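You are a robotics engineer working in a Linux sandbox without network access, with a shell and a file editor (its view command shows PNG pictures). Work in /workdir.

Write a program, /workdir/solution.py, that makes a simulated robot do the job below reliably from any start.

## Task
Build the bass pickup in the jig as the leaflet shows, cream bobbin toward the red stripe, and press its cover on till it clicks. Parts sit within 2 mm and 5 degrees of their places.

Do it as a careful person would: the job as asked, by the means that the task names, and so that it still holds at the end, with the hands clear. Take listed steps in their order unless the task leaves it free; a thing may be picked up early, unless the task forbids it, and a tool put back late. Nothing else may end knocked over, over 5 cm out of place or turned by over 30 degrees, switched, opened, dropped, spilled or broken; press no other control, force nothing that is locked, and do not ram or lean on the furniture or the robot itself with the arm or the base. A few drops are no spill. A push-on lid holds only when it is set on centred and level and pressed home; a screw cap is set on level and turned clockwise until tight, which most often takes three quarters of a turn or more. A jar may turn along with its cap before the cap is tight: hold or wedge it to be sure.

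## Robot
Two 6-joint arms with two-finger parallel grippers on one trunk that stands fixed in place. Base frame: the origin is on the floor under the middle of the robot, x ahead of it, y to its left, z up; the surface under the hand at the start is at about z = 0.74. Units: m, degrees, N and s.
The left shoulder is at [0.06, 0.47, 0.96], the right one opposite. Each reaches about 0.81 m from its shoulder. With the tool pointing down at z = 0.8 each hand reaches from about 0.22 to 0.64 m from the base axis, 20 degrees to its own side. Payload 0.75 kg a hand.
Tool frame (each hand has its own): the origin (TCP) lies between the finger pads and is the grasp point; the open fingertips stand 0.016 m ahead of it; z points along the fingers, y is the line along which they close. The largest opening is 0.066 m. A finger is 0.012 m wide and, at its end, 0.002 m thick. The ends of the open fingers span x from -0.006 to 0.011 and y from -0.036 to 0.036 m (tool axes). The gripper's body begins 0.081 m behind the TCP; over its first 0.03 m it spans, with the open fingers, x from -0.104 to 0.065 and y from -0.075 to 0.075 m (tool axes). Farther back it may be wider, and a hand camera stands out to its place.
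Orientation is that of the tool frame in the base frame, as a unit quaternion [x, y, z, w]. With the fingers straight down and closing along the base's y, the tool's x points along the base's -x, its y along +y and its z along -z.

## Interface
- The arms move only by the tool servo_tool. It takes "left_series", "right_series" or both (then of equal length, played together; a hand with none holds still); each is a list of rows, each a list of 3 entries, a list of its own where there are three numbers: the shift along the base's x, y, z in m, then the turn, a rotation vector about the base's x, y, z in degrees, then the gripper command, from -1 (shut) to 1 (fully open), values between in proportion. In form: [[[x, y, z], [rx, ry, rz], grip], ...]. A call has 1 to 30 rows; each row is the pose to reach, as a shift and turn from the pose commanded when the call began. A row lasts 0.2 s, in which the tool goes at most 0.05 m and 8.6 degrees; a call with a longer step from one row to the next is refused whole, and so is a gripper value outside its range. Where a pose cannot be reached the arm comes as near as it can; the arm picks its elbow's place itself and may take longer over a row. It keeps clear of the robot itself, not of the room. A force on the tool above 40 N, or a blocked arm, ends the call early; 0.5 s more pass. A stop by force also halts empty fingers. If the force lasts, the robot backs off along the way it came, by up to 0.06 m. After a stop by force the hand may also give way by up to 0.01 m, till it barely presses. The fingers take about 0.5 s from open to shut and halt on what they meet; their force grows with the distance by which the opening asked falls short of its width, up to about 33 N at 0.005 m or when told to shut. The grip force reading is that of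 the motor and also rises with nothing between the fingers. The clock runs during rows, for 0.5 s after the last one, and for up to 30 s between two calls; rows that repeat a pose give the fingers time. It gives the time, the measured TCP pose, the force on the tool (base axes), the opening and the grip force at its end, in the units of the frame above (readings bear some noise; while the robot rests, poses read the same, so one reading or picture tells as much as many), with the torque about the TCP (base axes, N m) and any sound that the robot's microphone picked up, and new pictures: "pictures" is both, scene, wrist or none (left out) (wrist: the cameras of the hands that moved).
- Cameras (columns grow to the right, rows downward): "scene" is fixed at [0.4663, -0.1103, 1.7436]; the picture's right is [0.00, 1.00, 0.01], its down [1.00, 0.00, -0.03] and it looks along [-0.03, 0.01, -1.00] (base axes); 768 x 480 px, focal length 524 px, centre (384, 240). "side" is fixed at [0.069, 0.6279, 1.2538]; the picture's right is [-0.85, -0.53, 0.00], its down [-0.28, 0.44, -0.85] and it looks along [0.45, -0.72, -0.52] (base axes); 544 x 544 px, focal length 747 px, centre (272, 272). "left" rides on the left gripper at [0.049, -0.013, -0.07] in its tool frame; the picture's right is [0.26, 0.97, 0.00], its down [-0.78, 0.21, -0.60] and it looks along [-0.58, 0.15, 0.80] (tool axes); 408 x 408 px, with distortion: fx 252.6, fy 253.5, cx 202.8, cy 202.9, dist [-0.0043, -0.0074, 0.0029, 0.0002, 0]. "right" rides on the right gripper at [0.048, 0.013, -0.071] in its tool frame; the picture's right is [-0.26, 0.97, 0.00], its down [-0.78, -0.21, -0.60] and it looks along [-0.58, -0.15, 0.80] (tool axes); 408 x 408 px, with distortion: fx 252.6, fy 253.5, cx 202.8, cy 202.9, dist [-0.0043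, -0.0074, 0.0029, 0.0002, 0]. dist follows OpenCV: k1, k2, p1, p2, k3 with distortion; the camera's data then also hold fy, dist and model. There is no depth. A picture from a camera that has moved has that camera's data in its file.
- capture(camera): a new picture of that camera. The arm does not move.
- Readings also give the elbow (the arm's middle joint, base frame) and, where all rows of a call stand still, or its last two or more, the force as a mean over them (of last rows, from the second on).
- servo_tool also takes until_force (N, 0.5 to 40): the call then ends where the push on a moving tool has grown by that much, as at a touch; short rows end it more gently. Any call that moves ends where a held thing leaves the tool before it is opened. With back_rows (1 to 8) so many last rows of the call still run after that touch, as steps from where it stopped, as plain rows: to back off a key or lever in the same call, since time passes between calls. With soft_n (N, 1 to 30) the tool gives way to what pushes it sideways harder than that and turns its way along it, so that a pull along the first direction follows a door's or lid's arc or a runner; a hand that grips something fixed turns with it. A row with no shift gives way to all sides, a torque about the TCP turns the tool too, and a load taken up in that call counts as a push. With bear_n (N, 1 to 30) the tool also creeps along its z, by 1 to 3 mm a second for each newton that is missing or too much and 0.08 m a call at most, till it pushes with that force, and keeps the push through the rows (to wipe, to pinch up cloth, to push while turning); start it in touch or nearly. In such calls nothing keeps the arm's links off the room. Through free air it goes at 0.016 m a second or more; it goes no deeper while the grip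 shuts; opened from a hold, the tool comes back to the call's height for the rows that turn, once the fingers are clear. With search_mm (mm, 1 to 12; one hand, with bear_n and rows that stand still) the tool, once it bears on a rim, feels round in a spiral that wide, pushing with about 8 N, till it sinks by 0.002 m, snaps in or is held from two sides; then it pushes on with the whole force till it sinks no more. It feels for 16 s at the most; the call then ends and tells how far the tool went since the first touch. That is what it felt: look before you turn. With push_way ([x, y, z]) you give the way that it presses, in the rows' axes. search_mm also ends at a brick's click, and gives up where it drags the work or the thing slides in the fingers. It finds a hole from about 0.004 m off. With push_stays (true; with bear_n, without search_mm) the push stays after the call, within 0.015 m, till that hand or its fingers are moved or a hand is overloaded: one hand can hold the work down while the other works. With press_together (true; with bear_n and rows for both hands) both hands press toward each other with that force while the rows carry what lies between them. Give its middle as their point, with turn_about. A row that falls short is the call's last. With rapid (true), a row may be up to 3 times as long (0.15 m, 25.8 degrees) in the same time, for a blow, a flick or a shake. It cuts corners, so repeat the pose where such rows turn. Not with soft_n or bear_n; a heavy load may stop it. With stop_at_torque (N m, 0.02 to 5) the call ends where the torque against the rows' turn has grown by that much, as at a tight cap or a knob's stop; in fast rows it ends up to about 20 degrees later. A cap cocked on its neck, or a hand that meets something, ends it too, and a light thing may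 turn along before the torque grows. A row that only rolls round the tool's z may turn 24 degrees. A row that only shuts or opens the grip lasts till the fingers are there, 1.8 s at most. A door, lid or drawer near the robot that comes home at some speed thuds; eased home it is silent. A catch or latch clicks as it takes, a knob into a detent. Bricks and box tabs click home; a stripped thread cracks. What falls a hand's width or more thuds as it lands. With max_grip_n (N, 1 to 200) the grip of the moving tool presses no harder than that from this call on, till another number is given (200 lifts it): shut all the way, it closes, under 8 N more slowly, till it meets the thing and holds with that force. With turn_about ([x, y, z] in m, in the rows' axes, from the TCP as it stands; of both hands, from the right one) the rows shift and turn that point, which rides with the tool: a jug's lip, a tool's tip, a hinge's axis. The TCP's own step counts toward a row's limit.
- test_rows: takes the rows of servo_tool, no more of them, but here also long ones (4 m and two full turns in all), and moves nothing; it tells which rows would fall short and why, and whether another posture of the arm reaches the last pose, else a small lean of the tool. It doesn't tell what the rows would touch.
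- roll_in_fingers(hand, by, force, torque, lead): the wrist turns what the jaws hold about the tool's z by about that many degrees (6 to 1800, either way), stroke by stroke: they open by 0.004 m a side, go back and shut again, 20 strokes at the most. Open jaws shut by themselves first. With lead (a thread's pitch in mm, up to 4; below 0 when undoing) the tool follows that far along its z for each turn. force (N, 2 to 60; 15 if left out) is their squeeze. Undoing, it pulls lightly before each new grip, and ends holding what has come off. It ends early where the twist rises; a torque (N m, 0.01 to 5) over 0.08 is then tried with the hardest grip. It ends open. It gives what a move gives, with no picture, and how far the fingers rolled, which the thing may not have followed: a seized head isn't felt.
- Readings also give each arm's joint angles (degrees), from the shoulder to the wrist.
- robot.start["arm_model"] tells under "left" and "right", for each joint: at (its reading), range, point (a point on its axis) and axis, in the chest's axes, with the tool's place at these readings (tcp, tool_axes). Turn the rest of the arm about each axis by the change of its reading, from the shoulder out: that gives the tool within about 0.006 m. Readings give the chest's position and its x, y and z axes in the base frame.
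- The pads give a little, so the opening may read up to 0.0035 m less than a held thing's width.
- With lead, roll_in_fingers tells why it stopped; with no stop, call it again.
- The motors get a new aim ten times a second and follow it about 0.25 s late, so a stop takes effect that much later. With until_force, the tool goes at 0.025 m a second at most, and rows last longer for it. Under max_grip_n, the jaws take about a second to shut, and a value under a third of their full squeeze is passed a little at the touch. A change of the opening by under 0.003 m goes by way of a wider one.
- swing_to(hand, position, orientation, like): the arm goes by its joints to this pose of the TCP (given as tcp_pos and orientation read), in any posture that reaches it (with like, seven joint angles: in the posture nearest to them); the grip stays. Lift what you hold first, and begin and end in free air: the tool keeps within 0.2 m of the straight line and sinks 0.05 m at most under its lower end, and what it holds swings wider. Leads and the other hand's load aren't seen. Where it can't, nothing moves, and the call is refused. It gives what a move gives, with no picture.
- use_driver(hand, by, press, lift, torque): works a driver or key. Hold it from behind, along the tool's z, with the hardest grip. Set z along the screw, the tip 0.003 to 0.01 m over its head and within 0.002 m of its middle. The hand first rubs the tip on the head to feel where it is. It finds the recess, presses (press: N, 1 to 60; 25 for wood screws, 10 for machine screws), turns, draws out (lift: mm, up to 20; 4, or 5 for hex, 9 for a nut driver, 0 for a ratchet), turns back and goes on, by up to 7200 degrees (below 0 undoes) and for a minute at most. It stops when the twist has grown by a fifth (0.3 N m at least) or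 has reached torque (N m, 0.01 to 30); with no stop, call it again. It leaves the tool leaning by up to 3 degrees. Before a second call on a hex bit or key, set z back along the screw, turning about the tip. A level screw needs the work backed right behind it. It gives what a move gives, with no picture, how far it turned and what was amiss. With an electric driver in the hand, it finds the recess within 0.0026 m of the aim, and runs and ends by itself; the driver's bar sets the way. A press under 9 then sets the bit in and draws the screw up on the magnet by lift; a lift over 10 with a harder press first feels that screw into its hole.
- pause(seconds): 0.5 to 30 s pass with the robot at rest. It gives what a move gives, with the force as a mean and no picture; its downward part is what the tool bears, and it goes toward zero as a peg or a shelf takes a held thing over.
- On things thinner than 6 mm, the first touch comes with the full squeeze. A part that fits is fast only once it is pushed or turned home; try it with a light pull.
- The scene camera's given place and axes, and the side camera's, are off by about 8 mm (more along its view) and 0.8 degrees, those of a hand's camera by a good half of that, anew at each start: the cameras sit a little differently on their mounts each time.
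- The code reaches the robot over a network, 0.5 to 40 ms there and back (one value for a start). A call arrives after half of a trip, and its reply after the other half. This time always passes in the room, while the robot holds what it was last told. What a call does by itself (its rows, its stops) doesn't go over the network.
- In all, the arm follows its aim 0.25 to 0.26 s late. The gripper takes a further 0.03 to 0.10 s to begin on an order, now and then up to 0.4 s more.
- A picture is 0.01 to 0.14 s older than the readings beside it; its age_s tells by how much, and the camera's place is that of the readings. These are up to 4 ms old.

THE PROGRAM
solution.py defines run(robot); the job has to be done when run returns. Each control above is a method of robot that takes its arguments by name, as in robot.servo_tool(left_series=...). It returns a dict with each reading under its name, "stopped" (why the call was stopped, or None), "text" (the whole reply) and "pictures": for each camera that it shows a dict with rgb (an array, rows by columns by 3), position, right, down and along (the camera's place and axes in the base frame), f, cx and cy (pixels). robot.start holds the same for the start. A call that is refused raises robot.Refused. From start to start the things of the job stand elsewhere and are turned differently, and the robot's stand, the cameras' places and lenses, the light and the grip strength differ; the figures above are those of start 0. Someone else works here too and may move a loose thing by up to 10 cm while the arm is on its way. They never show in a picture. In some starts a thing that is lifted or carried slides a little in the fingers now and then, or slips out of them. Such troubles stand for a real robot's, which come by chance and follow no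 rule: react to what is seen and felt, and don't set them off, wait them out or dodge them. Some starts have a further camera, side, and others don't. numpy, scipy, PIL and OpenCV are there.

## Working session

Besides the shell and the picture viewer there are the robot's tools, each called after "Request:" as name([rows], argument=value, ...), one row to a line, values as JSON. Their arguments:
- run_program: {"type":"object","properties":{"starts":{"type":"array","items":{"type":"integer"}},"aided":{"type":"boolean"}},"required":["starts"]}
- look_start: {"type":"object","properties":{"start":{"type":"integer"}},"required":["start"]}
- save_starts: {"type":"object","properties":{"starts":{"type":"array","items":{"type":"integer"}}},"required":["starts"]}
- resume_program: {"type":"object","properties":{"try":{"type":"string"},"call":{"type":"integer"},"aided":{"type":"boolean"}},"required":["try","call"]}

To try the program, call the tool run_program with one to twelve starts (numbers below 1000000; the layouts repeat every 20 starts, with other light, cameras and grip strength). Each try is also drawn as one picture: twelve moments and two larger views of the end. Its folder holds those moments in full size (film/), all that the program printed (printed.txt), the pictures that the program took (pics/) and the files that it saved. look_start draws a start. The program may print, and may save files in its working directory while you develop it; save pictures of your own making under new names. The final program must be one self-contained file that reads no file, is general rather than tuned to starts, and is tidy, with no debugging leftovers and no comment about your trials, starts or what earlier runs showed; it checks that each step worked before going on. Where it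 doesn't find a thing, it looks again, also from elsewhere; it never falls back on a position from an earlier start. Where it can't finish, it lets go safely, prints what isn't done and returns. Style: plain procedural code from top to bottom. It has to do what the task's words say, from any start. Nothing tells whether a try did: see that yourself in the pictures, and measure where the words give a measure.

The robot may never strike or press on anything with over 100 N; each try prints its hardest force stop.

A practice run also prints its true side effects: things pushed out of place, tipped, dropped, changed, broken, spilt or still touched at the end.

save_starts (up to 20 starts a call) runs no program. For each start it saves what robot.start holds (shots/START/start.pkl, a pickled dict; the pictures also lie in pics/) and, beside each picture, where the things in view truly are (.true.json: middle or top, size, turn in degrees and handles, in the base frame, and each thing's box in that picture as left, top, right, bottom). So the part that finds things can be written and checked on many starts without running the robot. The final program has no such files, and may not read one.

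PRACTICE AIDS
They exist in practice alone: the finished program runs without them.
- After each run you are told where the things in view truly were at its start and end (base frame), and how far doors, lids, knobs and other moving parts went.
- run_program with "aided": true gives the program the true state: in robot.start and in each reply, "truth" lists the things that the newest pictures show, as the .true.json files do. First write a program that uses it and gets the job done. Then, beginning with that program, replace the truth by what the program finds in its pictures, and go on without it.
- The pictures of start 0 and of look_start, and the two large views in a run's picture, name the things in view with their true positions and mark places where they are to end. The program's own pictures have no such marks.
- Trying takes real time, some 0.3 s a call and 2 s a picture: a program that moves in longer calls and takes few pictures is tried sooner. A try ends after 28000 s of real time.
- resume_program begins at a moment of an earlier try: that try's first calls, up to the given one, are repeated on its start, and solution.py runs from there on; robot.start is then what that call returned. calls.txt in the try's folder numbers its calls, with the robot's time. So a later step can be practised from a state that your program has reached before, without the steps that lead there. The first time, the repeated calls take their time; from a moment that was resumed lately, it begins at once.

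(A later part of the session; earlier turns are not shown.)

View /workdir/v/b.png

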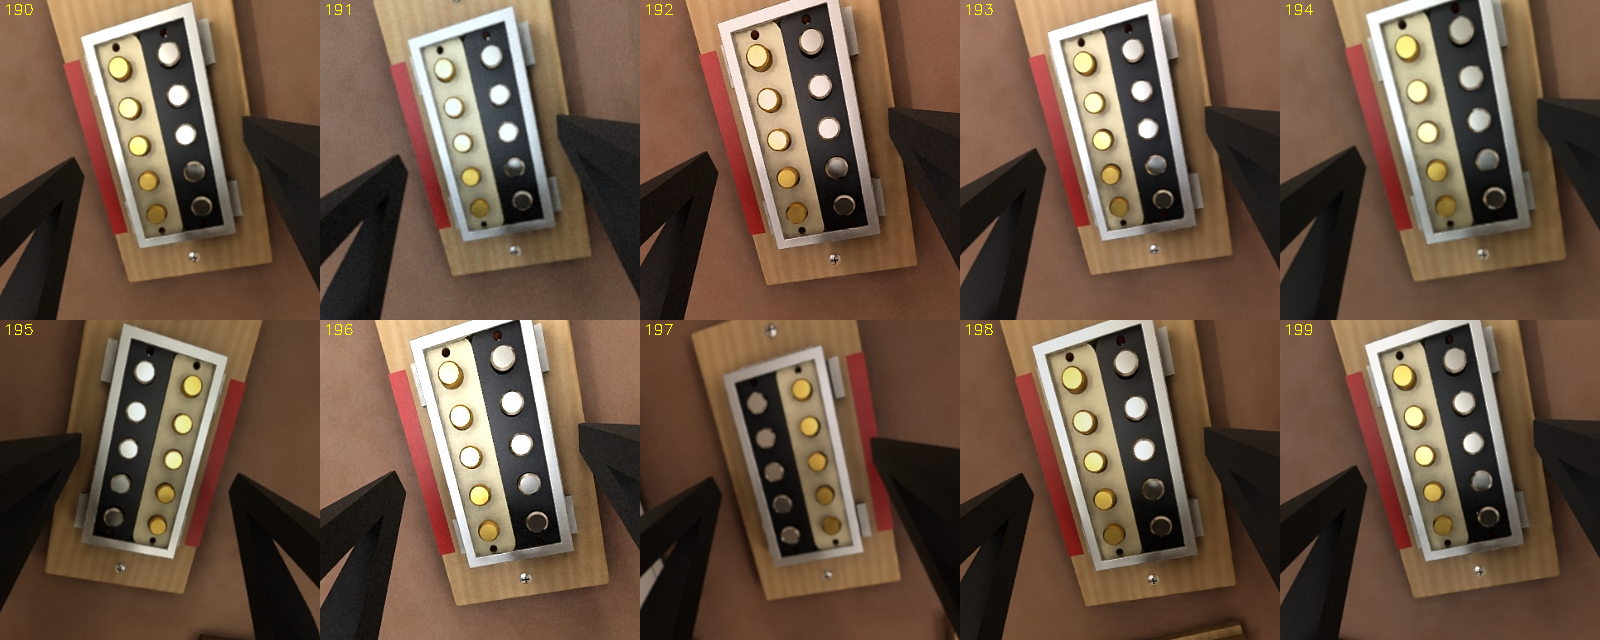

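View /workdir/v/a.png

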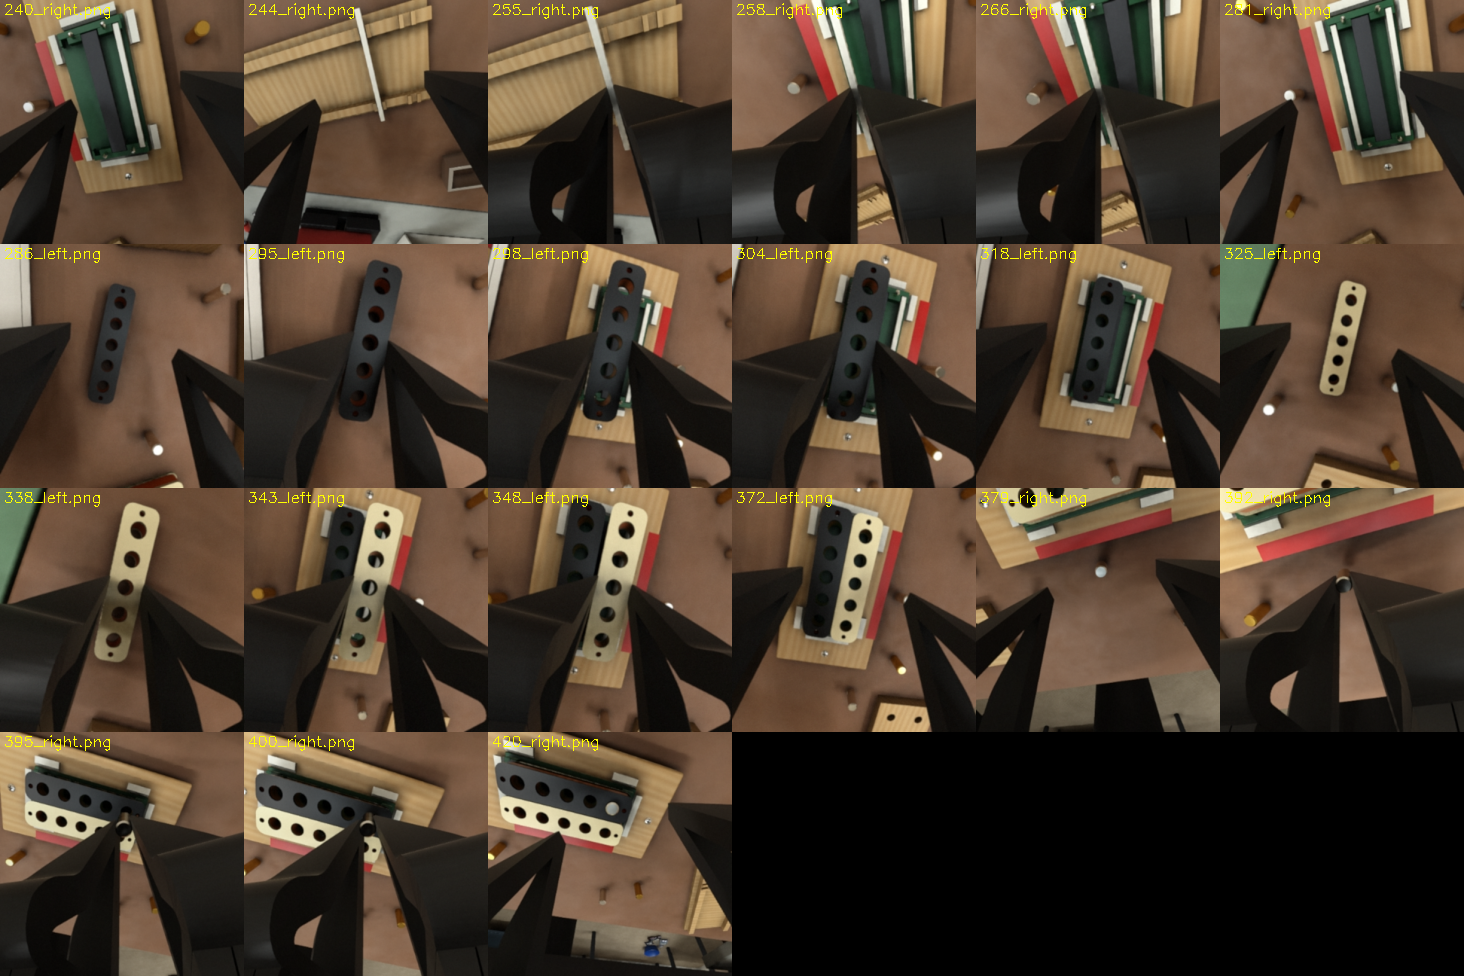

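View /workdir/runs/055_start199/film.png

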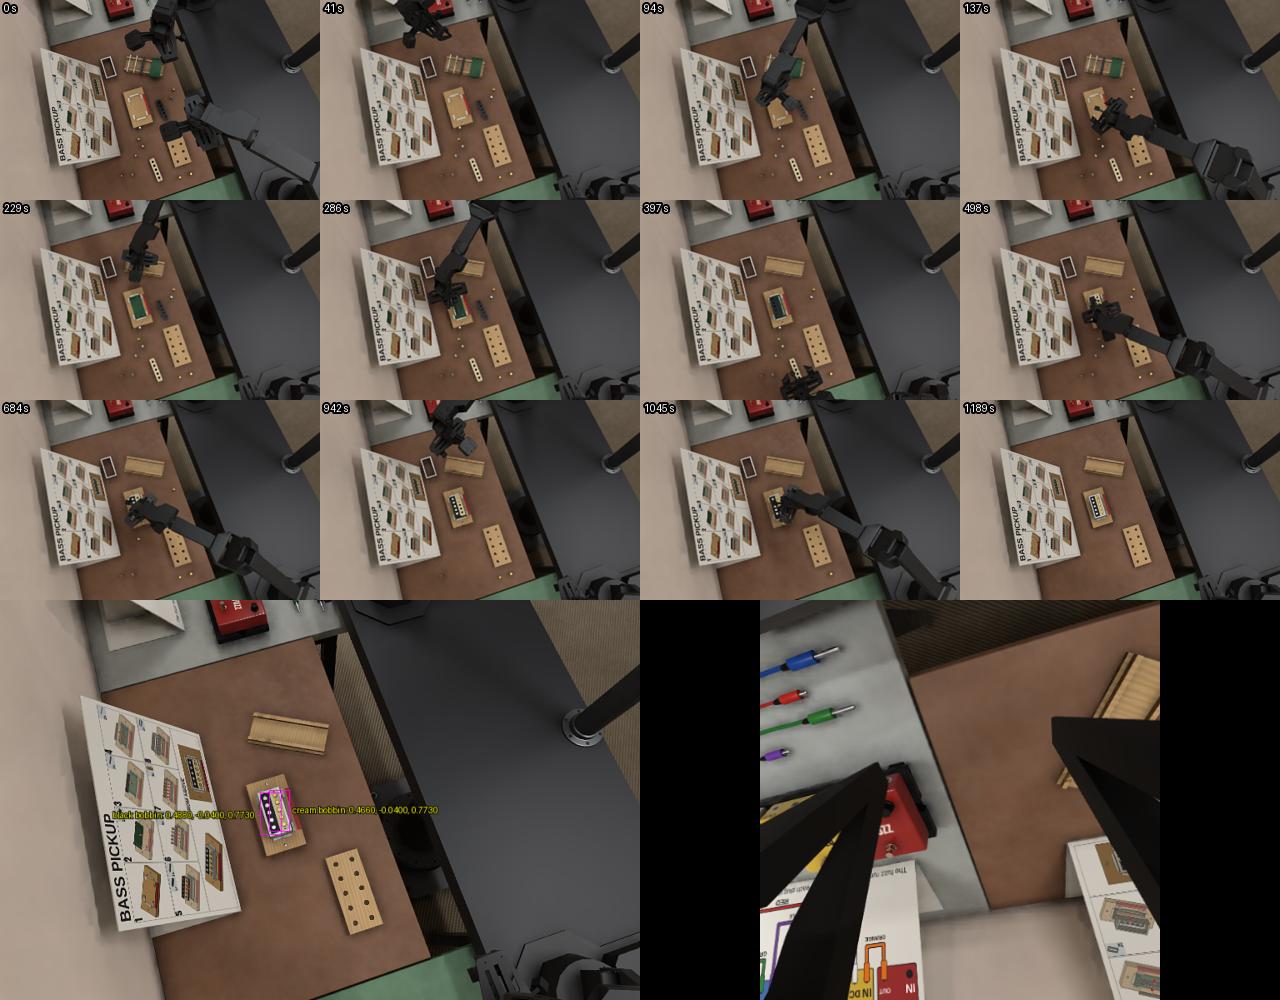

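```bash
cd /workdir && grep -n -i -E "open\(|pickle|truth|dbg|debug|todo|imwrite|np\.save|np\.load|trial|start [0-9]|run [0-9]" solution.py; grep -n "#" solution.py | cut -c1-150; grep -n "print(" solution.py; python - <<'E'
import ast,re,collections
s=open('solution.py').read();t=ast.parse(s)
names=[n.name for n in t.body if isinstance(n,(ast.FunctionDef,ast.ClassDef))]+[x.id for n in t.body if isinstance(n,ast.Assign) for x in ast.walk(n.targets[0]) if isinstance(x,ast.Name)]
print('unused',[n for n in names if len(re.findall(r'\b'+n+r'\b',s))<2],'dups',[n for n,c in collections.Counter(names).items() if c>1])
E
```

```text
19:# ---------------------------------------------------------------- poses
73:# ---------------------------------------------------------------- the arms' geometry
113:# ---------------------------------------------------------------- what the things look like
122:# An edge sample holds its place, its direction (inside to the left), its tone (weights of red, green
123:# and blue by which the inside exceeds the outside), the slopes of view at which it shows, and how
124:# far rounding and gleam may displace it.
251:# The parts that can come to rest on their sides.
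262:# Against the other parts, other edges stand out than against the table.
294:# ---------------------------------------------------------------- fitting edge models to pictures
434:# ---------------------------------------------------------------- finding things anywhere on the table
439:# Ranges of (brightness, green over red, blue over green), as logarithms against the table's colour.
588:# ---------------------------------------------------------------- moving the arms
598:# A joint rests while its command leads it by REST_LEAD, give or take its SLACK.
872:# ---------------------------------------------------------------- looking and calibrating
1110:# ---------------------------------------------------------------- choosing grasps
1275:# ---------------------------------------------------------------- measuring from close by
1434:# ---------------------------------------------------------------- picking and placing
1602:# ---------------------------------------------------------------- the job
1604:# Each step: the part, what it goes on, its place there, the height of that place's rim, how low the fingers may go.
1605:# The jig's red stripe lies toward +y.
1754:            print(f"Trying again: {trouble}.")
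1768:            print(f"Looking again: {trouble}.")
1781:            print(f"While withdrawing: {trouble}.")
1795:        print("The pickup is built, and its cover has clicked on.")
1797:        print(f"Giving up: {trouble}. Not done:", ", ".join(step[0] for step in STEPS[len(cell.built):]))
unused [] dups []
```

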